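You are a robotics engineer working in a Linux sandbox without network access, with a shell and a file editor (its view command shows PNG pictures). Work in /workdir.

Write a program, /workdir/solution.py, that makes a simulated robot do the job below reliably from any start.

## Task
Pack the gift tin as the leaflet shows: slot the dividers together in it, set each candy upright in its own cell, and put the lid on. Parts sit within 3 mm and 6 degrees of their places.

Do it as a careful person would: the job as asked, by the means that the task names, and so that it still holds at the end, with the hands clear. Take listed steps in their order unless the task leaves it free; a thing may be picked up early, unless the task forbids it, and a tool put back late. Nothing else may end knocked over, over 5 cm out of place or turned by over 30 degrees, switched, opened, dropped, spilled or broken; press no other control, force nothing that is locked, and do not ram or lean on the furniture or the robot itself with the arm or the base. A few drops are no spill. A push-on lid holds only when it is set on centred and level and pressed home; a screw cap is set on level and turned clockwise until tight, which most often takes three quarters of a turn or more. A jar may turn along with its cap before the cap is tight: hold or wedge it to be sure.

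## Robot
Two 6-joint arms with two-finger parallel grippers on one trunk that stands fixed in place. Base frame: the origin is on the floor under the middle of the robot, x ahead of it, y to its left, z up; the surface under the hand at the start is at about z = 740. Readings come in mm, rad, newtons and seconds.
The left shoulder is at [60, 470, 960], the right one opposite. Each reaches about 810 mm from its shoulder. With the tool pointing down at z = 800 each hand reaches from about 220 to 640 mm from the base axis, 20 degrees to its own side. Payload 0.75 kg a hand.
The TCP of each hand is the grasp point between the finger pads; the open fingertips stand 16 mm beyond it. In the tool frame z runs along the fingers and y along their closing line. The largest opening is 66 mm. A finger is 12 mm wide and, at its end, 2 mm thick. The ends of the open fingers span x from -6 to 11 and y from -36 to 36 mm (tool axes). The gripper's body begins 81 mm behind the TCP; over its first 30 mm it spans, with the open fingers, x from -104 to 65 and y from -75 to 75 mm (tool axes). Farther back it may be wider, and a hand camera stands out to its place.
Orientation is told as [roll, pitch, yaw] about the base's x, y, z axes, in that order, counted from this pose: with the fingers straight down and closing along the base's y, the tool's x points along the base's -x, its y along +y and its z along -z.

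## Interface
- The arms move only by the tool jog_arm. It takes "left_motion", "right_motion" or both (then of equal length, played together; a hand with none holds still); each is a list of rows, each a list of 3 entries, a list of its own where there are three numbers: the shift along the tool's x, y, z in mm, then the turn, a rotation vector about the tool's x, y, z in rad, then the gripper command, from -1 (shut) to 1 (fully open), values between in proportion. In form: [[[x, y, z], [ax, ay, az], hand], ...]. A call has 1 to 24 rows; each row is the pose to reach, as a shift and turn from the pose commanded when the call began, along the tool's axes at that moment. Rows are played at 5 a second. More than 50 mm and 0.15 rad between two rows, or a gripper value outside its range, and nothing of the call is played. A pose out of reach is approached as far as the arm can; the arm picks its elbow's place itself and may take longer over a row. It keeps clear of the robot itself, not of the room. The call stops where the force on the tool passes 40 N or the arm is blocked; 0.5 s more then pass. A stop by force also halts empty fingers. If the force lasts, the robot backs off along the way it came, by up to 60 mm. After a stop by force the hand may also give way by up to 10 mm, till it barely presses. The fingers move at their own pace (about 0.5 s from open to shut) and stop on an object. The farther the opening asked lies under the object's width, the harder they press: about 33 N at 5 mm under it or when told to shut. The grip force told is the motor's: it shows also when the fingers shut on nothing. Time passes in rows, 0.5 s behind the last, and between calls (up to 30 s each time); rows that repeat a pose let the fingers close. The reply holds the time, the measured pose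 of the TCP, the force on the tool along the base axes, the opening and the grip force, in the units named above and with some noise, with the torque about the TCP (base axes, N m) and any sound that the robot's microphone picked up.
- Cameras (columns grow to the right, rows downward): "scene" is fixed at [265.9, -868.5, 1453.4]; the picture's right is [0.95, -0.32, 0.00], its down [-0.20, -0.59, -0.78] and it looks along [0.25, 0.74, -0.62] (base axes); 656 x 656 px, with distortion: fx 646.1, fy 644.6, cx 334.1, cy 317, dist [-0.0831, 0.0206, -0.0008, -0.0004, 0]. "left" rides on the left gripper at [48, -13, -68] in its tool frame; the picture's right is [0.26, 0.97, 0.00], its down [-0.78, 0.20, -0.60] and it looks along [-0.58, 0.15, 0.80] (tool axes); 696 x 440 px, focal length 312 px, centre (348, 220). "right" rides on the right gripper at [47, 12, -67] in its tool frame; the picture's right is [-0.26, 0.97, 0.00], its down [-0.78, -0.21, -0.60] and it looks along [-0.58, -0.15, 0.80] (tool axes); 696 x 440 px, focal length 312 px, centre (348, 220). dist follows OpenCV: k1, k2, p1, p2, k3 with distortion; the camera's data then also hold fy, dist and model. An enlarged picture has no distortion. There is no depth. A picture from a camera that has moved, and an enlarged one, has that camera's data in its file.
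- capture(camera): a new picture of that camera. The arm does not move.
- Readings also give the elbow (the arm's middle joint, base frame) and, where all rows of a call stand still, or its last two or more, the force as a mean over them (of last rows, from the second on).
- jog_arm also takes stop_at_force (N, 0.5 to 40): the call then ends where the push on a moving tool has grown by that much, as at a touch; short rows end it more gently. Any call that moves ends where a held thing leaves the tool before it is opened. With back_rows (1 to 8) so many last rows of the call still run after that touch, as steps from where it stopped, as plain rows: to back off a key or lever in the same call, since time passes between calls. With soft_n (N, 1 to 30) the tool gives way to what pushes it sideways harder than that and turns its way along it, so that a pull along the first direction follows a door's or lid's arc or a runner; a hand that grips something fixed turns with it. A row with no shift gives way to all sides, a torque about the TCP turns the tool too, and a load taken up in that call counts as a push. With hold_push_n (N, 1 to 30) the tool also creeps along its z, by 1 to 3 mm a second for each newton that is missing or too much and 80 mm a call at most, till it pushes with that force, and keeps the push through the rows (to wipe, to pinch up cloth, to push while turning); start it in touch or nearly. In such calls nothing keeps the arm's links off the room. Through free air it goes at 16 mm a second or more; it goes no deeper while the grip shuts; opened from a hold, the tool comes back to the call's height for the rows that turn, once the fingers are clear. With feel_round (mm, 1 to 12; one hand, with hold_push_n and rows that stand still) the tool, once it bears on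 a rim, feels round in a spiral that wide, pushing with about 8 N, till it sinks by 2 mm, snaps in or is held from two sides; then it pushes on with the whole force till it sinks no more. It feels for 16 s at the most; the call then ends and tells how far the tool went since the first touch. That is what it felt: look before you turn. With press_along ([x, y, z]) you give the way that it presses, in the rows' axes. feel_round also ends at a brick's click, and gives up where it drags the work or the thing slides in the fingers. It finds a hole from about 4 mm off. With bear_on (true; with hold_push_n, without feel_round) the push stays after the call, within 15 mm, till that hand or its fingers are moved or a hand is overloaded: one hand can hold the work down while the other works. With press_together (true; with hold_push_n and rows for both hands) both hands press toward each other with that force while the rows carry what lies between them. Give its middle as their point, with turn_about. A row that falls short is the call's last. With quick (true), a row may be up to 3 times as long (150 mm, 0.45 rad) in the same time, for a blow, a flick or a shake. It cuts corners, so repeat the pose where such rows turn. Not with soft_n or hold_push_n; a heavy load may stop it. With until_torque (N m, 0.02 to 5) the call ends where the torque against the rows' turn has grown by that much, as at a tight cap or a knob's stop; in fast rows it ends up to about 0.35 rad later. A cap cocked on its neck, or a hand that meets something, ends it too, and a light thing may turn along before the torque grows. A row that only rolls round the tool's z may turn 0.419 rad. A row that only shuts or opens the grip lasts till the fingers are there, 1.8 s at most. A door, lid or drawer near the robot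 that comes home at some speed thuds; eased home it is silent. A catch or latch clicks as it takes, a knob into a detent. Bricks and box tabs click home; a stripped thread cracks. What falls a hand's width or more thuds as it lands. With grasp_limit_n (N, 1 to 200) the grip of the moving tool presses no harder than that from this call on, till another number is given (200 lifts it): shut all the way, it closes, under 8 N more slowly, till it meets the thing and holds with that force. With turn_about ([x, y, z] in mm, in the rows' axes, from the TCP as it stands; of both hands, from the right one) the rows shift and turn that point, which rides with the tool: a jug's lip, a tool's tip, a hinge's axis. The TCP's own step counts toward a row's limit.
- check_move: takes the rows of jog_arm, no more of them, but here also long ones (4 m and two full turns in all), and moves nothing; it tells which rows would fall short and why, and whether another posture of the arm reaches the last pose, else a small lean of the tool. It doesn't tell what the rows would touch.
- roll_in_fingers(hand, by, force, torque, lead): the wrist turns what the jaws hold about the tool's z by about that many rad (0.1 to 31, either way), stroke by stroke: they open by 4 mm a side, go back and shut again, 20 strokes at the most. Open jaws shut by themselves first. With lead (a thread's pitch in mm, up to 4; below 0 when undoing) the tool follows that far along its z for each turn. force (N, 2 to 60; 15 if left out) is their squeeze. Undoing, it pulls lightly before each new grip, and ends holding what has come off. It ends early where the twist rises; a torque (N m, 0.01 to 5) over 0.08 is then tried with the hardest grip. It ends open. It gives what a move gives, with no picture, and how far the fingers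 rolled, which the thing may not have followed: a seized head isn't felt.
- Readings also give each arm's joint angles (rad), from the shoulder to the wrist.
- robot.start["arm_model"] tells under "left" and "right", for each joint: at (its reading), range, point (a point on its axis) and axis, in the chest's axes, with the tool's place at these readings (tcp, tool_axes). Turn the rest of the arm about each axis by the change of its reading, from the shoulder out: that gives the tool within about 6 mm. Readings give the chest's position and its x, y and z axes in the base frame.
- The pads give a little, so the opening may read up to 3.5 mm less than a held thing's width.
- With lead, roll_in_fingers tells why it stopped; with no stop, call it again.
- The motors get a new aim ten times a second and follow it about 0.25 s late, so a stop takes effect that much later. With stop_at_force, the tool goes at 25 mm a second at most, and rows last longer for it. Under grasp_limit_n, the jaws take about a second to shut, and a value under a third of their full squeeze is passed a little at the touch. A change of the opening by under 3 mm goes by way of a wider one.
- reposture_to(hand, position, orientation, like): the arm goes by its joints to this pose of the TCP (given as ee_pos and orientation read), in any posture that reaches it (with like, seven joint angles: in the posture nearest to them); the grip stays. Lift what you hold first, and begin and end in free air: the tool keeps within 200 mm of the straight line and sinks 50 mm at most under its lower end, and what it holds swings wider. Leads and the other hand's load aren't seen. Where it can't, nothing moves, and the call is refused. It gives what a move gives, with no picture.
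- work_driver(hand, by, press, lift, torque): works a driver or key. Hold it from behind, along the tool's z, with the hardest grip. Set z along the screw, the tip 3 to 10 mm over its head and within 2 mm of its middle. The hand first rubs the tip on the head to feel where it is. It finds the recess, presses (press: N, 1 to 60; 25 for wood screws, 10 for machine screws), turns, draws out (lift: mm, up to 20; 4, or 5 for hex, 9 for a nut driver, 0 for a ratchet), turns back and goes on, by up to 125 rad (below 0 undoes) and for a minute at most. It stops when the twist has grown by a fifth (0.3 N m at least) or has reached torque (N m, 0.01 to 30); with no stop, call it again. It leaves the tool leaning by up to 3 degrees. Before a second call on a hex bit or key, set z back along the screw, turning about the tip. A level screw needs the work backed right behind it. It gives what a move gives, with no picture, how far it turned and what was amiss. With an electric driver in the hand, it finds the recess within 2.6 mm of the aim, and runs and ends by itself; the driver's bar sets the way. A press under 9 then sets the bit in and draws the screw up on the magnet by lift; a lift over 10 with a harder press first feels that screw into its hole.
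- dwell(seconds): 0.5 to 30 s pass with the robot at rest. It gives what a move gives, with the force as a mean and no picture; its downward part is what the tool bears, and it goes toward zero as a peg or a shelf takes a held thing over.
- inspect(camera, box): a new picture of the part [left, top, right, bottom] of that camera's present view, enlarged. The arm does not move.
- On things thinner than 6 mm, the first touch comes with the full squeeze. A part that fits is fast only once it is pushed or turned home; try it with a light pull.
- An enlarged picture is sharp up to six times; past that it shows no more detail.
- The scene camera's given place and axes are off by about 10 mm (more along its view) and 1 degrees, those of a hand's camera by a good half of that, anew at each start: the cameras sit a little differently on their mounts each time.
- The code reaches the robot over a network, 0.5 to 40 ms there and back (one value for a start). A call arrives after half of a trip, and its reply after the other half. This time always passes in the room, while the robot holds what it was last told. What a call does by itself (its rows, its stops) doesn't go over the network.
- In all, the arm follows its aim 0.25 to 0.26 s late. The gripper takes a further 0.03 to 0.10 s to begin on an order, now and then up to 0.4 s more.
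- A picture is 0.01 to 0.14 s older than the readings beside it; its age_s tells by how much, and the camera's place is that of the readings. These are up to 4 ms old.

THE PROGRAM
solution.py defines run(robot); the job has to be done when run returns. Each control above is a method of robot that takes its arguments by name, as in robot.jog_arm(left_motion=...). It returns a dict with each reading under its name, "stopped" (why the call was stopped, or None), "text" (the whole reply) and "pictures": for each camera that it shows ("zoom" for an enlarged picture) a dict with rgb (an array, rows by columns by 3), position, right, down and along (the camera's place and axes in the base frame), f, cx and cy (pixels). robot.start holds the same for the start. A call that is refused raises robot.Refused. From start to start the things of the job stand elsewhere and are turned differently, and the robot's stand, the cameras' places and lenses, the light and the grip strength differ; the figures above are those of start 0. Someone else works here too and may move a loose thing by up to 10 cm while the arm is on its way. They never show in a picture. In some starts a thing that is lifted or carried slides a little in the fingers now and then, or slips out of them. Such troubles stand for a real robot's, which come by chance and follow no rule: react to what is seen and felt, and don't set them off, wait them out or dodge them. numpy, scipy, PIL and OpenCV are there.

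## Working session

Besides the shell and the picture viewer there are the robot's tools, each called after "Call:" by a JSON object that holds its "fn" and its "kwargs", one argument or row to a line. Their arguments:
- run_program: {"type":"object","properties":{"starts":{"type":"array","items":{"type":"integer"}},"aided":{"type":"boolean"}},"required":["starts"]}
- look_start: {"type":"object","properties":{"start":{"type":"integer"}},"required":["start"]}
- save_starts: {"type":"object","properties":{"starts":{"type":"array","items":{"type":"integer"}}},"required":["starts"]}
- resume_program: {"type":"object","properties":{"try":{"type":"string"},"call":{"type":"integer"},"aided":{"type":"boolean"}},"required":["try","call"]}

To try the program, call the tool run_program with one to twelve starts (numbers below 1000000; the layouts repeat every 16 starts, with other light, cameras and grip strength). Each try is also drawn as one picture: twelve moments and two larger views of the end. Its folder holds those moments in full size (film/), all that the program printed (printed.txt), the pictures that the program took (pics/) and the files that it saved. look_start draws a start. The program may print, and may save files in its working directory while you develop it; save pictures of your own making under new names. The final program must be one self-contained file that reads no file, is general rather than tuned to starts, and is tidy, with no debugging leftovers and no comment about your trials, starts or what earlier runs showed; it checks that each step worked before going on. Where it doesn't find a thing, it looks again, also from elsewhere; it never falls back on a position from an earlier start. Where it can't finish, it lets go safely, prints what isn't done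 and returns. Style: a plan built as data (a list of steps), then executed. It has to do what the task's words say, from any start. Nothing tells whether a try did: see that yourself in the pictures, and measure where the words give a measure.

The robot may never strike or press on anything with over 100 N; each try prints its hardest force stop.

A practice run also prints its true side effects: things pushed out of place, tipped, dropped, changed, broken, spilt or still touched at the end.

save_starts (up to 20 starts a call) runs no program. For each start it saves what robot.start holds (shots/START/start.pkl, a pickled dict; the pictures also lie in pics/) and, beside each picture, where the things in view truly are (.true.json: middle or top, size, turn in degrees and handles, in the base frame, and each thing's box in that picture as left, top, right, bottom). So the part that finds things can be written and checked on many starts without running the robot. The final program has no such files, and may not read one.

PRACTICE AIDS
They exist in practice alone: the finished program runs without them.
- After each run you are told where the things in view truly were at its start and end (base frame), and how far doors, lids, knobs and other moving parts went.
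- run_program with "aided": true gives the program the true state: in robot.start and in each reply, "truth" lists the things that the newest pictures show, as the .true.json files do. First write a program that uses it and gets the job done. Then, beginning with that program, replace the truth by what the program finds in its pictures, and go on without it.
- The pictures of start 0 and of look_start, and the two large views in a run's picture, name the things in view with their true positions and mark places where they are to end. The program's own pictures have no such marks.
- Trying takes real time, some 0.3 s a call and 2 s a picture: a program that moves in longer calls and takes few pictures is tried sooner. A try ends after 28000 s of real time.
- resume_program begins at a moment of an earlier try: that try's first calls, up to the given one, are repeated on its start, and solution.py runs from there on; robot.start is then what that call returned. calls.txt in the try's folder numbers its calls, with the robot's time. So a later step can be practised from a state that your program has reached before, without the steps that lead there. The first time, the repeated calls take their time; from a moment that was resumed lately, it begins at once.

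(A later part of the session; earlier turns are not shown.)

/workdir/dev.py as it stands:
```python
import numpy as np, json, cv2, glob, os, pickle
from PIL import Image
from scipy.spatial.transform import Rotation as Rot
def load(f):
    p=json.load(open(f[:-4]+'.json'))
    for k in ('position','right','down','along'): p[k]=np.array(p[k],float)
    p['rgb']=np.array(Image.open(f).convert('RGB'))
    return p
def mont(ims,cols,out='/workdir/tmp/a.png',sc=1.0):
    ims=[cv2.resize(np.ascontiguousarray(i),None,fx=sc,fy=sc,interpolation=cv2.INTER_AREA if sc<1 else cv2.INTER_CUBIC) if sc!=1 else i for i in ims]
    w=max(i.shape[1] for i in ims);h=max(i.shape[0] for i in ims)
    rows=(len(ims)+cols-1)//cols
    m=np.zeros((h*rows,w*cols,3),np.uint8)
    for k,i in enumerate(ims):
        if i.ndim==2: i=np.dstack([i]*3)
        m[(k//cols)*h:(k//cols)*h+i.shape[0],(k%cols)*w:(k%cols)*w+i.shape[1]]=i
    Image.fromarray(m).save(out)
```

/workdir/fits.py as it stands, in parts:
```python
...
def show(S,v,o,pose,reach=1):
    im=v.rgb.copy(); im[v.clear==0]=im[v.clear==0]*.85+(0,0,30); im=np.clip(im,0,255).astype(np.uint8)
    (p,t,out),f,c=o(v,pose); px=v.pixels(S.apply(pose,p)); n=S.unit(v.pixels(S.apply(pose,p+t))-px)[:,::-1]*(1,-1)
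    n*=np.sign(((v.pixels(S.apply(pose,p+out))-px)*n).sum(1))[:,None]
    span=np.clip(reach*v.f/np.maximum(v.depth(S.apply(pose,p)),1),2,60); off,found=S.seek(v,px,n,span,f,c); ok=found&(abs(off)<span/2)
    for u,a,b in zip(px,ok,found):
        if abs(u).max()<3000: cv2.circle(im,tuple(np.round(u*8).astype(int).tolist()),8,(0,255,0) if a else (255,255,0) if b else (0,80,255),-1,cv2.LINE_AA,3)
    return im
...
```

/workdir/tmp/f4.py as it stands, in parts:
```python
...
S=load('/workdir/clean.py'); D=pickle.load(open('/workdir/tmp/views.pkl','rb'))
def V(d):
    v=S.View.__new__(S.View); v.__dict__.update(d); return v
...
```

```bash
cd /workdir && cat src/p3_vision.py src/p4_parts.py
```

```text
# ------------------------------------------------------------------------------------ vision

def camera_pose(picture):
    u, _, vt = np.linalg.svd(np.column_stack([picture[k] for k in ('right', 'down', 'along')]))
    return frame(picture['position'], u @ vt)


def zoom_box(picture, points):
    """Part of a camera's view, of the same shape, that holds these points of its own frame."""
    size = np.array(picture['rgb'].shape[1::-1], float)
    pixels = picture['f'] * points[:, :2] / np.maximum(points[:, 2:], 1)
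    pixels = np.clip(pixels + (picture['cx'], picture['cy']), 0, size)
    extent = size * np.clip((np.ptp(pixels, axis=0) / size).max(), 0.2, 1)
    low = np.clip((pixels.min(0) + pixels.max(0) - extent) / 2, 0, size - extent)
    return [int(v) for v in np.r_[low, low + extent]]


def redness(rgb):
    return (rgb[..., 0] - 2 * rgb[..., 1] + rgb[..., 2]) / (rgb.sum(-1) + 30)


def warmth(rgb):
    return (rgb[..., 0] - rgb[..., 1]) / (rgb.sum(-1) + 80)


def yellowness(rgb):
    return (rgb[..., 1] - rgb[..., 2]) / (rgb.sum(-1) + 30)


def darkness(rgb):
    return -np.log(rgb.sum(-1) + 40)


def ramp(values, low, high):
    """-1 at low, 1 at high."""
    return np.clip(2 * (values - low) / (high - low) - 1, -1, 1)


class View:
    """A picture, the true pose of its camera and a mask of what is not hidden in it."""

    def __init__(self, picture, pose, joints):
        self.rgb = picture['rgb'].astype(np.float32)
        self.pose, self.joints, self.f = pose, joints, float(picture['f'])
        self.centre = np.array([picture['cx'], picture['cy']]) - 0.5
        self.clear = np.pad(np.ones(np.subtract(self.rgb.shape[:2], 4), np.uint8), 2)

    def depth(self, points):
        return (points - self.pose[:3, 3]) @ self.pose[:3, 2]

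    def pixels(self, points):
        local = (points - self.pose[:3, 3]) @ self.pose[:3, :3]
        return self.centre + self.f * local[..., :2] / np.maximum(local[..., 2:], 1)

    def colour(self, pixels):
        return cv2.remap(self.rgb, pixels.astype(np.float32), None, cv2.INTER_LINEAR,
                         borderMode=cv2.BORDER_REPLICATE)

    def shows(self, pixels):
        return cv2.remap(self.clear, pixels.astype(np.float32), None, cv2.INTER_NEAREST) > 0

    def hide(self, points, margin):
        """Mask out the convex body that these points span."""
        points = points[self.depth(points) > 3]
        if len(points) > 2:
            pad = margin * self.f / self.depth(points).max()
            pixels = self.pixels(points)[:, None] + pad * corners((-1, 1), (-1, 1), [0])[:, :2]
            hull = cv2.convexHull(np.clip(pixels, -2e4, 2e4).reshape(-1, 2).astype(np.int32))
            cv2.fillConvexPoly(self.clear, hull, 0)

    def unmasked(self):
        view = copy.copy(self)
        view.clear = np.pad(np.ones(np.subtract(self.rgb.shape[:2], 4), np.uint8), 2)
        return view

    def without(self, parts):
        """The same view with these parts masked out."""
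        view = copy.copy(self)
        view.clear = self.clear.copy()
        for part in parts:
            view.hide(apply(part.pose, part.hull()), margin=1.5 if part.packed else 6)
        return view

    def from_above(self, area, z, pitch):
        """The level plane at height z as a map (rows along y), and where it is in sight."""
        x, y = np.meshgrid(*(np.arange(low, high, pitch) for low, high in area))
        pixels = self.pixels(np.dstack([x, y, np.full_like(x, z, float)]))
        return self.colour(pixels), self.shows(pixels)


def search(views, pattern, area, yaws, pitch):
    """Best pose of a pattern on an area of the table, and its score from -1 to 1.

    A pattern is a list of (height, feature, points, weight): at that height the feature,
    a function of the colour, is expected at these points.
    """
    half = math.ceil(max(norm(points, axis=1).max() for _, _, points, _ in pattern) / pitch)
    wide = [(low - half * pitch, high + half * pitch) for low, high in area]
    maps = {}
    for z, feature in {layer[:2] for layer in pattern}:
        planes = [view.from_above(wide, z, pitch) for view in views]
        total = sum(feature(rgb) * seen for rgb, seen in planes)
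        count = sum(seen for _, seen in planes)
        mean = np.where(count > 0, total / np.maximum(count, 1), total.sum() / max(1, count.sum()))
        maps[z, feature] = cv2.GaussianBlur(mean.astype(np.float32), (0, 0), 0.7)
    found = []
    for yaw in yaws:
        kernels = {key: np.zeros((2 * half + 1,) * 2, np.float32) for key in maps}
        for z, feature, points, weight in pattern:
            cells = np.round(points @ spin(2, yaw)[:2, :2].T / pitch).astype(int) + half
            np.add.at(kernels[z, feature], (cells[:, 1], cells[:, 0]), weight / len(cells))
        score = sum(cv2.matchTemplate(maps[key], kernels[key], cv2.TM_CCORR) for key in maps)
        _, top, _, (i, j) = cv2.minMaxLoc(score)
        found.append((top, area[0][0] + i * pitch, area[1][0] + j * pitch, yaw))
    top, x, y, yaw = max(found)
    return flat(x, y, TABLE, yaw), top / sum(abs(weight) for *_, weight in pattern)


def seek(view, pixels, normals, spans, feature, contrast):
    """Offset along each normal, within its span, at which the feature falls, and whether it does."""
    reach = math.ceil(spans.max())
    t = np.arange(-reach - 3, reach + 3.01, 0.5)
    path = pixels[:, None] + t[None, :, None] * normals[:, None]
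    beside = normals[:, None, ::-1] * (1, -1)
    profile = sum(view.colour(path + k * beside) for k in (-1, 0, 1)) / 3
    values, rows = feature(profile), np.arange(len(pixels))
    away = abs(t[6:-6]) / spans[:, None]
    fall = (values[:, 3:-9] - values[:, 9:-3]) * (away <= 1)
    pick = (np.minimum(fall, 3 * contrast) * (1 - 0.5 * away ** 2) + 0.05 * fall).argmax(1)
    window = rows[:, None], pick[:, None] + np.arange(1, 12)
    found = (fall[rows, pick] > contrast) & view.shows(path)[window].all(1)
    near = profile[window]
    level = np.einsum('nkc,nc->nk', near, near[:, 2] - near[:, 8])
    slope = level[:, :-2] - level[:, 2:]
    peak = slope[:, 1:-1].argmax(1) + 1
    a, b, c = (slope[rows, peak + k] for k in (-1, 0, 1))
    fine = np.clip(0.5 * (a - c) / np.minimum(a - 2 * b + c, -1e-6), -1, 1)
    return t[6:-6][pick] + 0.5 * (peak - 4 + fine), found


def strokes(segments, spacing=4.0):
    """Points, tangents and outward directions along (start, end, outward) segments."""
    rows = []
    for start, end, outward in segments:
        along = np.subtract(end, start)
        for share in np.linspace(0, 1, max(3, int(norm(along) / spacing))):
            rows.append((start + share * along, unit(along), outward))
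    return np.array(rows, float).transpose(1, 0, 2)


@dataclass
class Fit:
    pose: np.ndarray
    information: np.ndarray     # about shifts and turns along the pose's own axes
    matched: int                # points of the outline that lie on an edge in the picture
    share: float                # ... as a share of those in sight


def fit(views, guess, outline, spread, reaches):
    """Move a body until its outline lies on the edges in the pictures.

    outline(view, pose) gives points, tangents and outward directions in the body's frame, the
    feature that falls across them and its least step.  spread is the uncertainty of the guess;
    reaches tell how far, in mm, edges are sought in each round.
    """
    pose, prior = guess, np.diag(1 / np.square(spread))
    for reach in reaches:
        marks = []
        for view in views:
            (points, tangents, outward), feature, contrast = outline(view, pose)
            if len(points) == 0:
                return Fit(pose, np.zeros((6, 6)), 0, 0)
            pixels = view.pixels(apply(pose, points))
            normals = unit(view.pixels(apply(pose, points + tangents)) - pixels)[:, ::-1] * (1, -1)
            side = ((view.pixels(apply(pose, points + outward)) - pixels) * normals).sum(1)
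            normals *= np.sign(side)[:, None]
            shown = view.shows(pixels[None])[0]
            spans = np.clip(reach * view.f / np.maximum(view.depth(apply(pose, points)), 1), 2, 60)
            offsets, found = seek(view, pixels, normals, spans, feature, contrast)
            marks.append((view, points, pixels + offsets[:, None] * normals, normals, found, shown, spans / 4))
        found, in_sight, slack = (np.concatenate([m[k] for m in marks]) for k in (4, 5, 6))

        def misses(motion):
            moved = pose @ nudge(motion)
            return np.concatenate([((view.pixels(apply(moved, points)) - edges) * normals).sum(1)
                                   for view, points, edges, normals, *_ in marks])

        for _ in range(4):
            miss, J = slopes(misses, np.zeros(6), POSE_STEPS)
            weights = found / (1 + (miss / slack) ** 2) ** 2 / (4 * slack) ** 2
            information = J.T @ (J * weights[:, None])
            pull = J.T @ (weights * miss) + prior @ twist(inv(guess) @ pose)
            pose = pose @ nudge(-np.linalg.solve(information + prior, pull))
    matched = int((found & (abs(miss) < 2 * slack)).sum())
    return Fit(pose, information, matched, matched / max(1, in_sight.sum()))


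def likeliest(views, poses, shifts, outline, count=1):
    """Those of the shifted poses at which the outline best parts its inside from its outside."""
    scores = np.zeros((len(poses), len(shifts)))
    for (k, pose), view in itertools.product(enumerate(poses), views):
        (points, _, outward), feature, contrast = outline(view, pose)
        if len(points):
            inner, outer = (view.pixels(apply(pose, shifts[:, None] + points + side * outward))
                            for side in (-1.2, 1.2))
            step = feature(view.colour(inner)) - feature(view.colour(outer))
            scores[k] += (np.clip(step / contrast, -3, 3) * view.shows(inner) * view.shows(outer)).sum(1)
    ranking = np.argsort(-scores.ravel())[:count]
    return [poses[k // len(shifts)] @ frame(shifts[k % len(shifts)]) for k in ranking]


def best(fits):
    return max(fits, key=lambda result: result.matched)


def spread_of(shift, height, tilt, turn):
    return np.array([shift, shift, height, tilt * DEG, tilt * DEG, turn * DEG])


def around(T, reach):
    return [(T[k, 3] - reach, T[k, 3] + reach) for k in (0, 1)]


def ring(half_x, half_y):
    """Points round a rectangle."""
    t = np.linspace(-1, 1, 60)
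    return np.vstack([np.column_stack(np.broadcast_arrays(*pair)) for s in (-1, 1)
                      for pair in ((t * half_x, s * half_y), (s * half_x, t * half_y))])


def walls():
    """For each side of a rectangular body: its axis, and a function for an edge along it."""
    for axis, sign in itertools.product((0, 1), (1, -1)):
        def edge(offset, z, half_length, outward, axis=axis, sign=sign):
            order = [axis, 1 - axis, 2]
            return (np.array([sign * offset, -half_length, z])[order],
                    np.array([sign * offset, half_length, z])[order],
                    np.array([sign * outward, 0, 0])[order])
        yield axis, sign, edge


# ------------------------------------------------------------------------- shapes of the parts

# Each part's frame lies in the middle of its underside, with x along its length.
TIN, TIN_HEIGHT, TIN_WALL, TIN_FLOOR, GUIDE_HEIGHT = (91.0, 83.0), 42.0, 3.0, 3.0, 19.5
LID, LID_HEIGHT, LID_WINDOW, KNOB_TOP = (94.0, 86.0), 14.0, (82.0, 74.0), 38.0
CELL = (176 / 3, 160 / 3)
DIVIDER_LENGTH, DIVIDER_HEIGHT = {'long divider': 174.0, 'short divider': 158.0}, 20.0
RACK, RACK_HEIGHT, RACK_FLOOR = (95.0, 75.0), 14.0, 6.0
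RACK_SLOTS = [('long divider', -60), ('short divider', -20), ('long divider', 20), ('short divider', 60)]
TRAY, TRAY_HEIGHT, TRAY_FLOOR = 117.5, 9.0, 4.0
CANDIES = {'praline': 4, 'chocolate': 2, 'divinity': 2, 'truffle': 1}
CANDY_RADIUS, CANDY_HEIGHT, CUP_HEIGHT, CUP_MOUTH = 17.5, 29.5, 18.0, 16.0
PECAN, TRUFFLE = ((12.7, 7.8, 4.1), 1.84), ((15.2, 15.2, 14.0), 2)     # half axes, roundness
LEAFLET_LEAN = 27 * DEG
WORK_AREA = ((230, 800), (-600, 500))


def is_red(rgb):
    return ramp(redness(rgb), 0.04, 0.16)


def is_pale(rgb):
    return ramp(yellowness(rgb), 0.12, 0.0)


def is_golden(rgb):
    return ramp(yellowness(rgb), 0.0, 0.25)


def divider_pattern(kind, y=0):
    sign, half = 1 if kind == 'short divider' else -1, DIVIDER_LENGTH[kind] / 2 - 2
    along, beyond = np.linspace(-half, half, 170), np.r_[-half - 12:-half - 3, half + 4:half + 13]
    z = TABLE + RACK_FLOOR + DIVIDER_HEIGHT
    return [(z, is_golden, corners(along, (y - 0.6, y + 0.6), [0])[:, :2], sign),
            (z, is_golden, corners(along, (y - 4, y + 4), [0])[:, :2], -0.9 * sign),
            (z, is_golden, corners(beyond, [y], [0])[:, :2], -0.1 * sign)]


TIN_PATTERN = [(TABLE + 8, is_red, ring(89.5, 81.5), 1), (TABLE + 37, is_red, ring(89.5, 81.5), 1),
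               (TABLE + 23, is_pale, np.vstack([ring(15, 15), ring(35, 30)]), 0.7)]
LID_PATTERN = [(TABLE + LID_HEIGHT, is_red, ring(88, 80), 1),
               (TABLE + LID_HEIGHT, is_red, np.vstack([ring(72, 64), ring(112, 104)]), -1)]
RACK_PATTERN = [layer for kind, y in RACK_SLOTS for layer in divider_pattern(kind, y)]
TRAY_PATTERN = [(TABLE + 7, is_pale, ring(113, 113), 1), (TABLE + 7, is_pale, ring(126, 126), -1)]
LEAFLET_PATTERN = [(TABLE, is_pale, corners((6, 14), np.arange(-200, 201, 4), [0])[:, :2], 1),
                   (TABLE, is_pale, corners((-6, -14), np.arange(-200, 201, 4), [0])[:, :2], -1)]
FURNITURE = [(LID_PATTERN, WORK_AREA, range(0, 180, 4), 4), (TRAY_PATTERN, WORK_AREA, range(0, 90, 3), 4),
             (RACK_PATTERN, WORK_AREA, range(0, 360, 3), 3),
             (LEAFLET_PATTERN, ((600, 850), (-400, 300)), range(-20, 21, 2), 4)]


def tin_outline(view, pose):
    """Edges where the red walls meet the table, the white floor or what lies behind them."""
    eye, segments = (inv(pose) @ view.pose)[:3, 3], []
    for axis, sign, edge in walls():
        outer, length = TIN[axis], TIN[1 - axis] - 10
        inner = outer - TIN_WALL
        if sign * eye[axis] < inner - 3:
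            segments += [edge(outer, TIN_HEIGHT, length, 1), edge(inner - 0.3, TIN_FLOOR + 1, length, -1)]
        elif sign * eye[axis] > outer + 3:
            segments += [edge(inner, TIN_HEIGHT, length, -1)]
    marks = strokes(segments)
    at_rim = marks[0] + (eye - marks[0]) * (TIN_HEIGHT - marks[0, :, 2:]) / (eye[2] - marks[0, :, 2:])
    open_to_view = (marks[0, :, 2] > TIN_HEIGHT / 2) | (abs(at_rim[:, :2]) < np.subtract(TIN, 4)).all(1)
    return marks[:, open_to_view], redness, 0.05


def fit_fingers(view, tool, width):
    """Where the tool is in its own camera's picture, from the edges of the dark fingers."""
    edges = [((6.1, 3.0, TIP - 2.3), (11.5, 14.2, TIP - 28.6), (1, 0.3, 0)),
             ((3.7, 0.05, TIP), (-2.6, 0, TIP - 0.2), (0, -1, 0.3)),
             ((-5.3, 0.3, TIP - 3.4), (-23.5, 5.4, TIP - 53.6), (-1, -1, 0))]
    shift = np.array([[0, width / 2, 0], [0, width / 2, 0], [0, 0, 0]])
    marks = strokes([(edge + shift) * (1, sign, 1) for edge in edges for sign in (1, -1)], 1.5)
    view = view.unmasked()

    def outline(*_):
        return marks, darkness, 0.4

    guesses = likeliest([view], [tool], corners(*[np.arange(-20, 21, 2.0)] * 3), outline, 3)
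    return best(fit([view], guess, outline, spread_of(6, 6, 1, 1), (3, 2, 1, 0.6)) for guess in guesses)


def lid_outline(view, pose):
    """Edges of the red frame: round the outside, and along the window."""
    eye, segments = (inv(pose) @ view.pose)[:3, 3], []
    for axis, sign, edge in walls():
        near = sign * eye[axis] > LID[axis]
        segments += [edge(LID[axis], 0 if near else LID_HEIGHT - 1.5, LID[1 - axis] - 12, 1),
                     edge(LID_WINDOW[axis], LID_HEIGHT, LID_WINDOW[1 - axis] - 5, -1)]
    return strokes(segments), redness, 0.06


def divider_outline(kind):
    """The top edge of a divider, which is brighter and whiter or more golden than all round it."""
    half, sign = DIVIDER_LENGTH[kind] / 2, 1 if kind == 'short divider' else -1
    sides = [((8 - half, y, DIVIDER_HEIGHT), (half - 8, y, DIVIDER_HEIGHT), (0, y, 0)) for y in (1, -1)]
    ends = [((x * half, -0.3, DIVIDER_HEIGHT), (x * half, 0.3, DIVIDER_HEIGHT), (x, 0, 0)) for x in (1, -1)]
    marks = np.concatenate([strokes(sides), strokes(ends, 0.1)], 1)

    def feature(rgb):
        return np.log(rgb[..., 1] + 20) + 3 * sign * (yellowness(rgb) - np.minimum(redness(rgb), 0.05))

    return lambda *_: (marks, feature, 0.08)


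def fit_divider(views, guess, kind, along, across, height):
    """A divider whose place is known to within so many mm along it, across it and in height."""
    steps, outline = np.arange(-across, across + 0.1), divider_outline(kind)
    turns = [guess @ flat(0, 0, 0, yaw * DEG) for yaw in steps / 2]
    rough = likeliest(views, turns, corners(np.arange(-along, along + 0.1), steps, [0]), outline)
    spread = spread_of(3, height, 0.1, 2) * (0.01 + along / across, 1, 1, 1, 1, 1)
    return fit(views, rough[0], outline, spread, (3, 2, 1.2, 0.8))


def candy_outline(kind):
    """Silhouette of the pecan on a candy, or of as much of the truffle as its cup shows."""
    axes, power = TRUFFLE if kind == 'truffle' else PECAN
    middle = np.array([0, 0, CANDY_HEIGHT - axes[2]])
    feature, contrast = {'truffle': (redness, 0.12), 'chocolate': (warmth, 0.03)}.get(kind, (redness, 0.035))

    def outline(view, pose):
        eye = (inv(pose) @ view.pose)[:3, 3]
        sight = unit(eye - middle)
        across, angles = unit(np.cross(sight, (1, 0.01, 0))), np.arange(0, 360, 6)[:, None] * DEG
        normals = np.cos(angles) * across + np.sin(angles) * np.cross(sight, across)
        spokes = normals * axes / norm(normals * axes, power, axis=1, keepdims=True)
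        points = middle + axes * np.sign(spokes) * abs(spokes) ** (power - 1)
        at_rim = points + (eye - points) * (CUP_HEIGHT - points[:, 2:]) / (eye[2] - points[:, 2:])
        beyond = norm(at_rim[:, :2], axis=1) / CUP_MOUTH
        hidden = (points[:, 2] < CUP_HEIGHT) & (beyond > 1)
        at_rim[:, :2] /= beyond[:, None]
        points[hidden] = at_rim[hidden]
        return np.array([points, np.cross(sight, normals), normals]), feature, contrast
    return outline


def candy_kind(view, pose):
    """The sort of a candy, by the colour of its top and of the dome on both sides of it."""
    top, dome = (view.pixels(apply(pose, spots))[None] for spots in
                 (corners((-6, -3, 0, 3, 6), (-3, 3), [28]), corners((-6, -3, 0, 3, 6), (-11, 11), [22])))
    hidden = ~view.shows(dome)[0]
    top, dome = np.median(view.colour(top)[0], 0), view.colour(dome)[0]
    if redness(top) > 0.33:
        return 'truffle'
    dome = dome if hidden.all() else dome[~hidden]
    dim, bright = np.percentile(dome.sum(1), (25, 75)) / top.sum()
    if dim < 0.85 and bright < 1.5:
        return 'chocolate'
    return 'praline' if np.median(yellowness(dome[dome.sum(1) >= np.median(dome.sum(1))])) > 0.1 else 'divinity'


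def fit_candy(views, guess, kind, reach, turn):
    """A candy that stands within reach mm and turn degrees of the guess."""
    steps, outline = np.arange(-reach, reach + 0.1, 1.5), candy_outline(kind)
    turns = [0] if kind == 'truffle' else np.arange(-turn, turn + 1, 15) * DEG
    rough = likeliest(views, [guess @ flat(0, 0, 0, yaw) for yaw in turns], corners(steps, steps, [0]), outline)
    return fit(views, rough[0], outline, spread_of(3, 0.1, 0.1, 15), (2.5, 1.5, 1))


def red_spots(view, area):
    """Places of red or pecan-brown spots, the size of a candy's top."""
    pitch = 1.5
    area = [(low - 30, high + 30) for low, high in area]
    rgb, seen = view.from_above(area, TABLE + 27, pitch)
    red = np.minimum(redness(rgb), 0.25)
    core = cv2.GaussianBlur(red, (0, 0), 3.5 / pitch)
    halo = cv2.circle(np.zeros((33, 33), np.uint8), (16, 16), 15, 1, 2)
    contrast = (core - cv2.dilate(core * seen, halo)) * cv2.erode(seen.astype(np.uint8), np.ones((15, 15)))
    peaks = (contrast > 0.045) & (contrast == cv2.dilate(contrast, np.ones((21, 21))))
    return [(area[0][0] + i * pitch, area[1][0] + j * pitch) for j, i in np.argwhere(peaks)]
```

```bash
cd /workdir && cat src/p5_calibration.py src/p6_world.py src/p6z_planner.py; cat dev_run.py dbg.py; cat sub.py notes.sh; cat tmp/x2.py
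```

```text
# ------------------------------------------------------------------------------- calibration

def whitener(information, floor):
    """Matrix that turns the error of a measured pose into standard deviations."""
    covariance = inv(information + np.diag([1e-6] * 3 + [1e-2] * 3)) + np.diag(np.square(floor))
    return np.linalg.cholesky(inv(covariance)).T


def finger_misfit(arm, camera, weigh, x):
    return weigh @ twist(camera @ inv(arm.camera_mount(x)))


def tin_misfit(arm, q, tin, weigh, x):
    error = inv(arm.camera_at(q, x[:-3]) @ tin) @ flat(x[-3], x[-2], TABLE, x[-1])
    return weigh @ twist(error if error[0, 0] > 0 else HALF_TURN @ error)


class Calibration:
    """Least-squares fit of both arms' errors to their pictures of the tin and their fingers."""

    def __init__(self, arms):
        self.arms = arms
        self.places = []        # x, y and yaw of every place at which the tin was seen
        self.sightings = []     # (arm, place or None, function that gives the misfit)
        self.covariance = np.diag(np.tile(CALIBRATION_SPREAD, len(arms)) ** 2)

    def columns(self, arm):
        size = len(CALIBRATION_SPREAD)
        return np.arange(size) + size * self.arms.index(arm)

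    def add_fingers(self, arm, view, seen):
        weigh = whitener(seen.information, spread_of(0.2, 0.2, 0.1, 0.1))
        self.sightings.append((arm, None, functools.partial(finger_misfit, arm, inv(seen.pose) @ view.pose, weigh)))
        self.solve()

    def add_tin(self, arm, view, seen):
        """Learn from a picture of the tin, at its last place or at a new one; returns that place."""
        weigh = whitener(seen.information, spread_of(0.3, 0.3, 0.1, 0.1))
        misfit = functools.partial(tin_misfit, arm, view.joints, inv(view.pose) @ seen.pose, weigh)
        if not self.places or self.surprise(arm, misfit) > 7:
            self.places.append(np.array([*seen.pose[:2, 3], yaw_of(seen.pose)]))
        self.sightings.append((arm, len(self.places) - 1, misfit))
        self.solve()
        x, y, yaw = self.places[-1]
        return flat(x, y, TABLE, yaw)

    def surprise(self, arm, misfit):
        """By how many standard deviations a sighting misses the last place of the tin."""
        used = np.r_[self.columns(arm), -3, -2, -1]
        error, J = slopes(misfit, np.r_[arm.calibration, self.places[-1]], [1e-5] * len(used))
        return math.sqrt(error @ inv(np.eye(6) + J @ self.covariance[np.ix_(used, used)] @ J.T) @ error)

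    def solve(self, rounds=3):
        known = len(self.arms) * len(CALIBRATION_SPREAD)
        x = np.concatenate([arm.calibration for arm in self.arms] + self.places)
        spread = np.r_[np.tile(CALIBRATION_SPREAD, len(self.arms)), [300, 300, 1] * len(self.places)]
        for _ in range(rounds):
            normal, pull = np.diag(spread ** -2.0), x / spread ** 2 * (np.arange(len(x)) < known)
            for arm, place, misfit in self.sightings:
                used = self.columns(arm)
                if place is not None:
                    used = np.r_[used, known + 3 * place + np.arange(3)]
                error, J = slopes(misfit, x[used], spread[used] * 1e-4)
                weight = 1 / math.sqrt(1 + error @ error / 12)
                normal[np.ix_(used, used)] += weight * J.T @ J
                pull[used] += weight * J.T @ error
            x = x - np.linalg.solve(normal, pull)
        for arm in self.arms:
            arm.calibration = x[self.columns(arm)]
        self.places, self.covariance = list(x[known:].reshape(-1, 3)), inv(normal)

    def doubt(self, arm, T, tin):
        """How much a picture of the tin from this tool pose would teach."""
        q, used = arm.joints(T), self.columns(arm)
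        seen = inv(tin) @ arm.camera_at(q)
        _, J = slopes(lambda x: twist(seen @ inv(arm.camera_at(q, x)) @ tin),
                      arm.calibration, CALIBRATION_SPREAD * 1e-4)
        J = J / spread_of(0.4, 0.6, 0.2, 0.15)[:, None]
        return np.linalg.slogdet(np.eye(6) + J @ self.covariance[np.ix_(used, used)] @ J.T)[1]


# --------------------------------------------------------------------- clearances and grips

# The upright prisms that make up each thing: half length, half width, corner radius, top, wall.
SOLID = 999.0
SHAPES = {
    'tin': [(*TIN, 0, TIN_HEIGHT, TIN_WALL), (*TIN, 0, TIN_FLOOR, SOLID)],
    'lid': [(*LID, 0, LID_HEIGHT, SOLID), (11, 11, 11, KNOB_TOP, SOLID)],
    'rack': [(*RACK, 0, RACK_HEIGHT, SOLID)],
    'tray': [(TRAY, TRAY, 0, TRAY_HEIGHT, 6), (TRAY, TRAY, 0, TRAY_FLOOR, SOLID)],
    'leaflet': [(50, 260, 0, 310, SOLID)],
    **{kind: [(length / 2, 1, 0, DIVIDER_HEIGHT, SOLID)] for kind, length in DIVIDER_LENGTH.items()},
    **{kind: [(*[CANDY_RADIUS] * 3, CUP_HEIGHT, SOLID), (14, 14, 14, CANDY_HEIGHT, SOLID)]
       for kind in CANDIES},
}


@dataclass(frozen=True)
class Handling:
    """How a kind of part is held."""
    sites: tuple        # points to pinch, each with the heading of the hand in degrees
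    depth: float        # how far the fingertips reach past that point
    leans: tuple
    width: float        # of the part between the pads
    approach: float     # opening on the way down to it
    release: float      # opening to let it go
    squeeze: float      # N
    hover: float        # how far over the grip the fingers are clear of it


def all_round(height):
    return tuple(((0, 0, height), heading) for heading in range(0, 360, 10))


WALL_SITES = tuple(((x * (TIN[0] - 1.5), y * (TIN[1] - 1.5), TIN_HEIGHT - 10), 90 * abs(x) + turn)
                   for x, y in ((1, 0), (-1, 0), (0, 1), (0, -1)) for turn in (0, 180))
EDGE_SITES = tuple(((0, 0, DIVIDER_HEIGHT - 4), heading) for heading in (0, 180))
HANDLING = {
    'tin': Handling(WALL_SITES, 12, range(-20, 31, 10), TIN_WALL, 30, 24, 200, 36),
    'lid': Handling(all_round(KNOB_TOP - 7), 9, range(0, 36, 5), 22, 44, 40, 200, 30),
    **{kind: Handling(EDGE_SITES, 5, range(-20, 26, 5), 2, 16, 12, 200, 24) for kind in DIVIDER_LENGTH},
    **{kind: Handling(all_round(17), 4.5, (*range(-20, 41, 10), 45, 50, 55), 31, 48, 38, 20, 32) for kind in CANDIES},
}


@dataclass(eq=False)
class Part:
    kind: str
    pose: np.ndarray
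    place: np.ndarray = None    # where it belongs in the tin's frame, once it is there

    @property
    def packed(self):
        return self.place is not None

    def hull(self):
        """Points on the edges of the part, in its own frame."""
        rings = []
        for half_x, half_y, radius, top, _ in SHAPES[self.kind]:
            outline = radius * unit(ring(1, 1)[::15]) if radius else ring(half_x, half_y)[::5]
            outline = np.vstack([outline, -outline])
            rings += [np.column_stack([outline, np.full(len(outline), z)]) for z in (0, top)]
        return np.vstack(rings)

    def margin(self, points, prism=0):
        """Horizontal distance of points from the part's outline, below zero inside it."""
        half_x, half_y, radius, *_ = SHAPES[self.kind][prism]
        local = abs((points - self.pose[:3, 3]) @ self.pose[:3, :2]) + radius
        return outside(local[..., 0] - half_x, local[..., 1] - half_y) - radius

    def distance(self, points):
        heights, distances = (points - self.pose[:3, 3]) @ self.pose[:3, 2], []
        for prism, (*_, top, wall) in enumerate(SHAPES[self.kind]):
            side = self.margin(points, prism)
            distances.append(outside(np.maximum(side, -side - wall), heights - top))
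        return np.min(distances, 0)

    def grips(self):
        """Tool poses, in the part's frame, at which it can be held."""
        handling = HANDLING[self.kind]
        return [frame(site, pointing_down(heading * DEG, lean * DEG)) @ frame((0, 0, handling.depth - TIP))
                for site, heading in handling.sites for lean in handling.leans]


def centred(grip, kind):
    """The grip as it is once the pads have drawn the part into their middle."""
    part = inv(grip)
    if kind in DIVIDER_LENGTH:
        normal = part[:3, 1] * np.sign(part[1, 1])
        part[:3, :3] = rotv(np.cross(normal, (0, 1, 0))) @ part[:3, :3]
    if kind != 'tin':
        part[1, 3] -= apply(part, HANDLING[kind].sites[0][0])[1]
    return inv(part)


def upright(T, grip):
    """The tool pose, turned about the wrist till the held part is level."""
    axes = (levelled(T @ inv(grip)) @ grip)[:3, :3]
    return frame(T[:3, 3] + HAND * (axes[:, 2] - T[:3, 2]), axes)


def outside(a, b):
    """Signed distance from the corner of the region where both a and b are negative."""
    return np.hypot(np.maximum(a, 0), np.maximum(b, 0)) + np.minimum(np.maximum(a, b), 0)


def clearance(points, parts):
    """Least distance of a set of points from the table and the parts, up to 30 mm."""
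    points = points[points[:, 2] < TABLE + 300]
    low, high = points.min(0, initial=1e4), points.max(0, initial=-1e4)
    least = min(30, low[2] - TABLE)
    for part in parts:
        size = math.hypot(*SHAPES[part.kind][0][:2]) + 30
        if (low[:2] - size < part.pose[:2, 3]).all() and (part.pose[:2, 3] < high[:2] + size).all():
            least = min(least, part.distance(points).min())
    return least


def standing(pose, parts):
    """The pose at the height of what a candy there stands on."""
    for part in parts:
        floor = {'tray': TRAY_FLOOR, 'tin': TIN_FLOOR}.get(part.kind)
        if floor and part.margin(pose[:3, 3]) < 0:
            return levelled(pose, TABLE + floor)
    return levelled(pose, TABLE)


def find_candies(views, area, others):
    """The upright candies in an area, each measured in the nearest view that shows it well."""
    views = [view.without(p for p in others if p.kind in ('tin', 'lid', 'leaflet')) for view in views]
    spots = [(norm(view.pose[:3, 3] - (x, y, TABLE)), flat(x, y, TABLE), view)
             for view in views for x, y in red_spots(view, area)]
    found = []
    for distance, spot, view in sorted(spots, key=lambda entry: entry[0]):
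        if distance > 480 or any(apart(spot, part.pose) < 31 for part in found):
            continue
        fits = {kind: fit_candy([view], standing(spot, others), kind, 6, 90)
                for kind in ('praline', 'chocolate', 'truffle')}
        kind = candy_kind(view, best(fits.values()).pose)
        seen = fits.get(kind, fits['praline'])
        if seen.matched > 28 and clearance(raised(seen.pose, 25)[None, :3, 3], others) > 12:
            found.append(Part(kind, levelled(seen.pose)))
    return found


# ---------------------------------------------------------------------------------- planning

@dataclass
class Transfer:
    score: float
    arm: Arm
    part: Part
    grip: np.ndarray
    goal: np.ndarray
    place: np.ndarray = None    # the goal in the tin's frame, for parts that are packed


def ease(arm, T, opening, others, least_room):
    """How well a hand can work at a pose, by its room and its reach; -inf where it can't."""
    slack = min(arm.slack(T), arm.slack(raised(T, 60)))
    room = clearance(apply(T, hand_points(opening)), others) if slack > 0.035 else -math.inf
    if room < least_room:
        return -math.inf
    return min(room, 4) + 12 * min(slack, 0.3) + 4 * min(arm.joints(T)[2], 1.1) - 6 * T[2, 2]


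def approach_opening(part):
    handling = HANDLING[part.kind]
    return handling.release + 2 if part.packed else handling.approach


def turned(kind, goal):
    """All poses that come to the same for this kind of part."""
    return [goal @ flat(0, 0, 0, yaw * DEG) for yaw in range(0, 360, 30 if kind == 'truffle' else 180)]


def plan_transfer(arms, part, goals, parts):
    """The easiest way to take a part to one of the goals in a single grip, or None."""
    others, handling = [other for other in parts if other is not part], HANDLING[part.kind]
    chosen = None
    for arm, grip in itertools.product(arms, part.grips()):
        picking = ease(arm, part.pose @ grip, approach_opening(part), others, -1.5 if part.packed else 1)
        picking += 12 * min(0, grip[2, 0]) * (part.kind in CANDIES)     # leaning forward spoils the view
        for goal in goals if picking > -math.inf else ():
            score = picking + 1.5 * ease(arm, goal @ grip, handling.release, others, -0.2)
            if score > (chosen.score if chosen else -math.inf):
                chosen = Transfer(score, arm, part, grip, goal)
    return chosen


def strain(arm, pose, easy):
    """By how much a place lies beyond an arm's easy reach."""
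    return max(0, apart(arm.base, pose) - easy)


def free_spots(candy, parts, picker, placer):
    """Free places for a candy among the other things, the handiest for the two arms first."""
    others = [other for other in parts if other is not candy]
    loose = np.float32([part.pose[:2, 3] for part in parts if part.kind != 'leaflet'])
    covered, spots = cv2.convexHull(loose), []
    for x, y in itertools.product(range(290, 620, 20), range(-420, 300, 20)):
        spot = standing(flat(x, y, TABLE), others)
        room = min(abs(part.margin(spot[:3, 3])) if part.kind == 'tray' else part.margin(spot[:3, 3])
                   for part in others)
        if room > 40 and cv2.pointPolygonTest(covered, (x, y), True) > -10:
            cost = strain(picker, spot, 560) + strain(placer, spot, 500) + 0.1 * apart(spot, candy.pose)
            spots.append((cost - min(room, 60), spot))
    return [spot for _, spot in sorted(spots, key=lambda entry: entry[0])]


def plan_restaging(arms, candy, goals, parts):
    """A transfer of a candy to a free place from which it can go on to one of the goals."""
    routes = [free_spots(candy, parts, picker, placer) for picker in arms[::-1] for placer in arms[::-1]]
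    others = [other for other in parts if other is not candy]
    for rank, spots in itertools.product(range(0, 12, 3), routes):
        if rank < len(spots):
            yaws = [spots[rank] @ flat(0, 0, 0, yaw * DEG) for yaw in range(0, 360, 60)]
            first = plan_transfer(arms, candy, yaws, parts)
            if first and (not goals or plan_transfer(arms, Part(candy.kind, first.goal), goals, others)):
                return first
    return None


def in_the_way(station, parts):
    """The loose candies that stand where the tin is to go."""
    return [part for part in parts if part.kind in CANDIES and not part.packed
            and Part('tin', station).margin(part.pose[:3, 3]) < CANDY_RADIUS + 14]


def stations(tin, arms, parts):
    """Places at which both arms can work in the tin, the handiest first."""
    fixed, hull = [p for p in parts if p is not tin and p.kind not in CANDIES], tin.hull()
    rated = [(sum(strain(arm, tin.pose, 560) for arm in arms) - 25, tin.pose)]
    for x, y, turn in itertools.product(range(340, 481, 10), range(-90, 91, 10), range(-30, 31, 10)):
        pose = flat(x, y, TABLE, yaw_of(tin.pose) + turn * DEG)
        points = apply(pose, hull)
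        if points[:, 0].min() > WORK_AREA[0][0] + 20 and min(p.margin(points).min() for p in fixed) > 14:
            cost = sum(strain(arm, pose, 560) for arm in arms) + 8 * len(in_the_way(pose, parts))
            rated.append((cost + 0.03 * apart(pose, tin.pose) + 0.15 * abs(turn), pose))
    return [pose for _, pose in sorted(rated, key=lambda entry: entry[0])]


# ---- development hooks
import pickle as _pk, io as _io, base64 as _b64, zlib as _zl
_LOGS=[]
def LOG(*a):
    _LOGS.append(' '.join([f'[{REC.n}]']+[str(round(x,2) if isinstance(x,float) else x) for x in a]))
def SETTLE(w,e,f=''): _LOGS.append(f'[{REC.n}] ~{w} {e*(1,1,1,57,57,57)} {f}')
def FIT(w,s,g): LOG('   fit',w,s.matched,round(s.share,2),twist(inv(g)@s.pose)*(1,1,1,57,57,57))
def truth_report(P,kind=''):
    T=REC.truth or []
    tin=[t for t in T if t['name']=='gift tin']
    if not tin or P.tin is None: return
    F=flat(*tin[0]['centre'][:2],TABLE,tin[0]['yaw']*DEG); out=[]
    if (inv(F)@P.tin.pose)[0,0]<0: F=F@HALF_TURN
    for t in T:
        p=apply(inv(F),t['centre'])
        if t is not tin[0] and abs(p[0])<95 and abs(p[1])<90 and kind in t['name']:
            c=np.array(CELL)/(2 if 'divider' in t['name'] else 1); k=np.round(p[:2]/c); e=p[:2]-k*c
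            out.append('%s%s(%.1f %.1f z%.0f y%.0f t%.0f)'%(t['name'].split()[-1 if 'pecan' in t['name'] else 0][:4],k.astype(int),*e,p[2],(t['yaw']-tin[0]['yaw']+45)%180-45,t.get('tilt',0)))
    LOG('TRUE',*out)
def HOOK(what,P,t=None):
    if what=='packed': truth_report(P,t.part.kind)
def ENDS(P,w):
    h=P.held; a=h.arm; half=DIVIDER_LENGTH[h.part.kind]/2
    e=twist(inv(h.goal)@a.tool@inv(h.grip)); LOG('  ',w,'ends %.1f %.1f along %.1f z %.1f F %.1f'%(e[1]+half*e[5],e[1]-half*e[5],e[0],e[2]+TIN_FLOOR,a.load))
class _P(_pk.Pickler):
    def persistent_id(s,o):
        if o is REC: return 'REC'
        n=getattr(o,'__name__',None)
        if isinstance(n,str) and callable(o) and globals().get(n) is o and getattr(o,'__module__',None)==Part.__module__: return n
class _U(_pk.Unpickler):
    def persistent_load(s,n): return globals()[n]
def save_state(P,i):
    st={k:v for k,v in REC.start.items() if k!='pictures'}
    st['pictures']={k:{**p,'rgb':np.zeros(p['rgb'].shape,np.uint8)} for k,p in REC.start['pictures'].items()}
    b=_io.BytesIO(); _P(b).dump((P,i,st,REC.n))
    if type(REC.r).__name__!='Fake': open(f'state_{i:02d}_{REC.n}.txt','w').write(_b64.b64encode(_zl.compress(b.getvalue())).decode())
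def run(robot):
    first=0; fails=0
    if STATE: P,first,REC.start,REC.n=_U(_io.BytesIO(_zl.decompress(_b64.b64decode(STATE)))).load()
    else: P=Packer(robot)
    try:
        for i,(action,*arguments) in enumerate(PLAN):
            if i<first or i not in STEPS: continue
            LOG('==',action,*arguments); save_state(P,i)
            while True:
                try: getattr(P,action)(*arguments); break
                except Trouble as t:
                    LOG('TROUBLE!',t); fails+=1
                    if fails>FAILS: raise
                    P.recover()
    finally:
        truth_report(P)
        open('notes.txt','w').write('\n'.join(_LOGS)+'\n')
STEPS=range(99); FAILS=1; STATE=None
# ---- development harness: records all replies so that a try can be replayed offline
import pickle as _pickle, time as _time, traceback as _tb
np.set_printoptions(precision=2,suppress=True,linewidth=170)
class _Rec:
    def __init__(s,robot):
        s.r=robot; s.start=robot.start; s.Refused=robot.Refused; s.log=[('start',{},s.strip(robot.start))]; s.truth=robot.start.get('truth'); s.n=0
    def strip(s,r):
        r=dict(r)
        if 'pictures' in r: r['pictures']={k:{a:b for a,b in p.items() if a!='rgb'} for k,p in r['pictures'].items()}
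        return r
    def __getattr__(s,name):
        def call(**k):
            r=getattr(s.r,name)(**k); s.n+=1; s.log.append((name,k,s.strip(r)))
            if r.get('truth'): s.truth=r['truth']
            return r
        return call
_run=run
def run(robot):
    global REC
    REC=_Rec(robot); t=_time.process_time()
    try: _run(REC)
    except Exception: print(_tb.format_exc()[-420:])
    finally:
        if type(robot).__name__!='Fake': _pickle.dump(REC.log,open('log.pkl','wb'))
        print('calls',REC.n,'pics',sum(n in('capture','inspect') for n,_,_ in REC.log),'cpu',round(_time.process_time()-t))
def sub(f,a,b):
    f='/workdir/src/'+f; s=open(f).read(); assert s.count(a)>=1,(f,a); open(f,'w').write(s.replace(a,b))
def cut(f,a,b,new):
    f='/workdir/src/'+f; s=open(f).read(); i=s.index(a); j=s.index(b,i) if b else len(s); open(f,'w').write(s[:i]+new+s[j:])
#!/bin/bash
# notes.sh RUNPREFIX [from-pattern]
for d in /workdir/runs/$1*; do echo "## $(basename $d)"; grep -v '~' $d/notes.txt | sed -n "/${2:-.}/,\$p" | sed 's/  */ /g'; done
def trimtest(P):
    arm=P.right; arm.anchor(); P.left.anchor(); P.park(P.left)
    for n,(xy,head,lean) in enumerate([((400,40),235,-20),((350,0),140,0),((330,-40),100,20)]):
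        T=frame((*xy,TABLE+95),pointing_down(head*DEG,lean*DEG))
        if arm.slack(T)<0.03: T=frame((*xy,TABLE+95),pointing_down(55*DEG,10*DEG))
        P.travel(arm,raised(T,30)); LOG('posture',arm.joints(T))
        axes=spin(2,arm.bearing(T[:3,3]))
        for V in (0,1,2):
            arm.poise(T,16,0.7*DEG); arm.glide(T)
            if V==2:
                qc=inverse(arm.command); qc[1]-=0.008; arm.play([forward(qc)]*2)
            for off in ((1.5,1),(-1,-0.5)):
                goal=T[:3,3]+axes@(*off,0); out=[]
                for it in range(5):
                    e=(goal-arm.tool[:3,3])@axes; out.append('(%.1f %.1f %.1f)'%tuple(e))
                    if it==4: break
                    q0,c0=arm.q.copy(),inverse(arm.command)
                    if V==0: arm.shift(axes@(0.8*e[0],0.8*e[1],0))
                    else:
                        W=apply(arm.command,(0,0,-HAND)); R=rotv(-axes[:,1]*0.8*e[0]/HAND)
                        C=frame(W+axes[:,1]*0.8*e[1],R)@frame(-W)@arm.command
                        arm.play([C,C])
                    _LOGS.append('~ cmd %s got %s'%(np.round((inverse(arm.command)-c0)*1000,1),np.round((arm.q-q0)*1000,1)))
                LOG('V',V,off,*out)
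Packer.trimtest=trimtest; PLAN=[('trimtest',)]
save_state=lambda *a:None
```

```bash
cd /workdir && ls runs | tail -20; cat tmp/f4.py; cat fits.py; ls runs/028_start0/pics | tail -22 | tr '\n' ' '; ./notes.sh 028_start0 'transfer.*lid' | head -40
```

```text
021_start7
022_start2
022_start7
023_start0
023_start2
023_start5
023_start7
024_start2
025_start2
026_start2
026_start7
027_start5
028_start0
028_start13
028_start16
028_start18
028_start2
028_start9
029_start16
029_start9
import sys; sys.path.insert(0,'/workdir')
from fits import *
import pickle
S=load('/workdir/clean.py'); D=pickle.load(open('/workdir/tmp/views.pkl','rb'))
def V(d):
    v=S.View.__new__(S.View); v.__dict__.update(d); return v
if __name__=='__main__':
    ims=[]
    for k in (('028_start0',163),('028_start16',246),('028_start16',446),('028_start9',209)):
        d,g,o,p=D[k]; v=V(d); ims.append(show(S,v,S.tin_outline,p,1.5))
        r=S.fit([v],p,S.tin_outline,S.spread_of(15,15,4,4),(8,6,4,3,2,1.5)); print(k,r.share,S.twist(S.inv(g)@r.pose)*(1,1,1,57,57,57),v.f)
    mont(ims,2)
"""replay a run with the present solution.py; collect all fits. usage: fits.py RUN call,call,... [cols]"""
import sys,os,importlib.util,io,contextlib; sys.path.insert(0,'/workdir')
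import numpy as np,cv2
from replay import *
from dev import mont
def load(path='/workdir/solution.py'):
    sp=importlib.util.spec_from_file_location('S',path); S=importlib.util.module_from_spec(sp); sys.modules['S']=S; sp.loader.exec_module(S); return S
def replay(d,S=None,stop=10**9):
    S=S or load(); F=[]; of=S.fit; fk=Fake(os.path.abspath(d),stop)
    def fit(views,g,o,*a,**k):
        r=of(views,g,o,*a,**k); F.append((fk.i,views,g,o,a,r)); return r
    S.fit=fit; cwd=os.getcwd(); os.chdir('/workdir/tmp')
    try:
        with contextlib.redirect_stdout(io.StringIO()): S.run(fk)
    except Done: pass
    os.chdir(cwd); S.fit=of
    return S,F
def show(S,v,o,pose,reach=1):
    im=v.rgb.copy(); im[v.clear==0]=im[v.clear==0]*.85+(0,0,30); im=np.clip(im,0,255).astype(np.uint8)
    (p,t,out),f,c=o(v,pose); px=v.pixels(S.apply(pose,p)); n=S.unit(v.pixels(S.apply(pose,p+t))-px)[:,::-1]*(1,-1)
    n*=np.sign(((v.pixels(S.apply(pose,p+out))-px)*n).sum(1))[:,None]
    span=np.clip(reach*v.f/np.maximum(v.depth(S.apply(pose,p)),1),2,60); off,found=S.seek(v,px,n,span,f,c); ok=found&(abs(off)<span/2)
    for u,a,b in zip(px,ok,found):
        if abs(u).max()<3000: cv2.circle(im,tuple(np.round(u*8).astype(int).tolist()),8,(0,255,0) if a else (255,255,0) if b else (0,80,255),-1,cv2.LINE_AA,3)
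    return im
if __name__=='__main__':
    ims=[]
    for d,calls in zip(sys.argv[1::2],sys.argv[2::2]):
        calls=[int(c) for c in calls.split(',')]; S,F=replay(glob.glob(f'/workdir/runs/{d}')[0],stop=max(calls)+2)
        for c in calls:
            fs=[f for f in F if f[0]==c]
            if not fs: print('no fit at',c); continue
            i,views,g,o,a,r=fs[-1]; ims.append(show(S,views[-1],o,r.pose,a[-1][-1] if a else 1)); print(c,r.matched,round(r.share,2))
    mont(ims,min(2,len(ims)))
188_right.json 188_right.png 191_right.json 191_right.png 196_left.json 196_left.png 198_left.json 198_left.png 212_left.json 212_left.png 218_left.json 218_left.png 226_left.json 226_left.png 228_left.json 228_left.png 234_right.json 234_right.png 240_right.json 240_right.png 244_right.json 244_right.png ## 028_start0
[163] transfer left lid [638. 188.] -> [350.18 -43.98] lean 30 [-0.91 0.79 1.28 -0.54 0.89 1.29]
[165] fit lid 126 0.73 [-0.97 -6.34 0.26 0.16 -0.03 1.17]
[175] gripped lid 24.9 [ 1.78 -0.88 0.88 -0.05 0.39 -0.19] [-0.06 0.27 0.14]
[176] width 24.9 ([627.0, 202.0, 777.0], -89.0, 1)([345.0, -33.0, 761.0], -175.0, 0)
[178] fit heldlid 40 0.55 [ 0.36 -0.31 0.18 -0.43 -0.56 -0.45]
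[179] lid poised 4 0 [ 5.67 0.01 28.65 0.2 -0.26 0.06] 0.0 ([351.0, -31.0, 819.0], -175.0, 0)([345.0, -33.0, 761.0], -175.0, 0) 
[183] lid touch [ 3.76 -0.89 11.23 0.17 -0.17 0.34] 3.5 ([350.0, -32.0, 801.0], -175.0, 0)([345.0, -33.0, 761.0], -175.0, 0) 
[185] lid press [ 3.78 -1.35 10.45 -0.03 -0.1 0.41] 3.5 ([350.0, -32.0, 801.0], -175.0, 0)([345.0, -33.0, 761.0], -175.0, 0) 
[186] lid press [ 4.24 -1.84 7.42 -0.12 -0.06 0.71] 4.2 ([350.0, -33.0, 798.0], -175.0, 2)([345.0, -33.0, 761.0], -175.0, 0) 
[187] lid press [ 4.44 -2.33 4.39 -0.27 -0.05 0.99] 5.8 ([350.0, -33.0, 795.0], -175.0, 4)([345.0, -33.0, 761.0], -175.0, 0) 
[188] lid press [ 4.57 -2.79 4.32 -0.41 -0.12 0.94] 9.1 ([350.0, -33.0, 795.0], -175.0, 4)([345.0, -33.0, 761.0], -175.0, 0) 
[189] lid press [ 5.05 -4.16 4.28 -0.75 -0.27 0.86] 12.3 ([350.0, -34.0, 795.0], -175.0, 4)([346.0, -34.0, 761.0], -175.0, 0) 
[190] lid press [ 5.72 -5.22 4.25 -1.1 -0.46 0.98] 15.9 ([351.0, -35.0, 795.0], -175.0, 4)([346.0, -35.0, 761.0], -175.0, 0) 
[192] lid pulled [ 4.47 -3.51 7.9 -0.46 -0.2 0.69] -5.1 ([350.0, -33.0, 800.0], -175.0, 4)([346.0, -34.0, 761.0], -175.0, 0) 
[198] fit tin 102 0.54 [-2.3 0.57 1.43 -0.03 0.1 -0.2 ]
[198] TROUBLE the tin is not where it was
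[208] TRUE
```

```bash
cd /workdir && cat > tmp/h1.py <<'E'
import sys; sys.path.insert(0,'/workdir'); sys.path.insert(0,'/workdir/tmp')
from f4 import *
print(list(D.keys()))
ims=[]
for k in (('028_start0',165),('028_start0',178),('028_start2',141),('028_start2',155),('028_start13',157),('028_start13',181)):
    d,g,o,p=D[k]; v=V(d); ims.append(show(S,v,S.lid_outline,p,1))
mont(ims,2)
E
python tmp/h1.py; cat dev.py | head -30
```

```text
[('028_start0', 163), ('028_start0', 165), ('028_start0', 178), ('028_start0', 198), ('028_start2', 138), ('028_start2', 141), ('028_start2', 155), ('028_start2', 170), ('028_start2', 174), ('028_start13', 141), ('028_start13', 143), ('028_start13', 157), ('028_start13', 181), ('028_start13', 209), ('028_start16', 172), ('028_start16', 246), ('028_start16', 276), ('028_start16', 350), ('028_start16', 446), ('028_start16', 513), ('028_start16', 223), ('028_start9', 209), ('028_start9', 225), ('028_start9', 344), ('028_start9', 372)]
import numpy as np, json, cv2, glob, os, pickle
from PIL import Image
from scipy.spatial.transform import Rotation as Rot
def load(f):
    p=json.load(open(f[:-4]+'.json'))
    for k in ('position','right','down','along'): p[k]=np.array(p[k],float)
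    p['rgb']=np.array(Image.open(f).convert('RGB'))
    return p
def mont(ims,cols,out='/workdir/tmp/a.png',sc=1.0):
    ims=[cv2.resize(np.ascontiguousarray(i),None,fx=sc,fy=sc,interpolation=cv2.INTER_AREA if sc<1 else cv2.INTER_CUBIC) if sc!=1 else i for i in ims]
    w=max(i.shape[1] for i in ims);h=max(i.shape[0] for i in ims)
    rows=(len(ims)+cols-1)//cols
    m=np.zeros((h*rows,w*cols,3),np.uint8)
    for k,i in enumerate(ims):
        if i.ndim==2: i=np.dstack([i]*3)
        m[(k//cols)*h:(k//cols)*h+i.shape[0],(k%cols)*w:(k%cols)*w+i.shape[1]]=i
    Image.fromarray(m).save(out)
```

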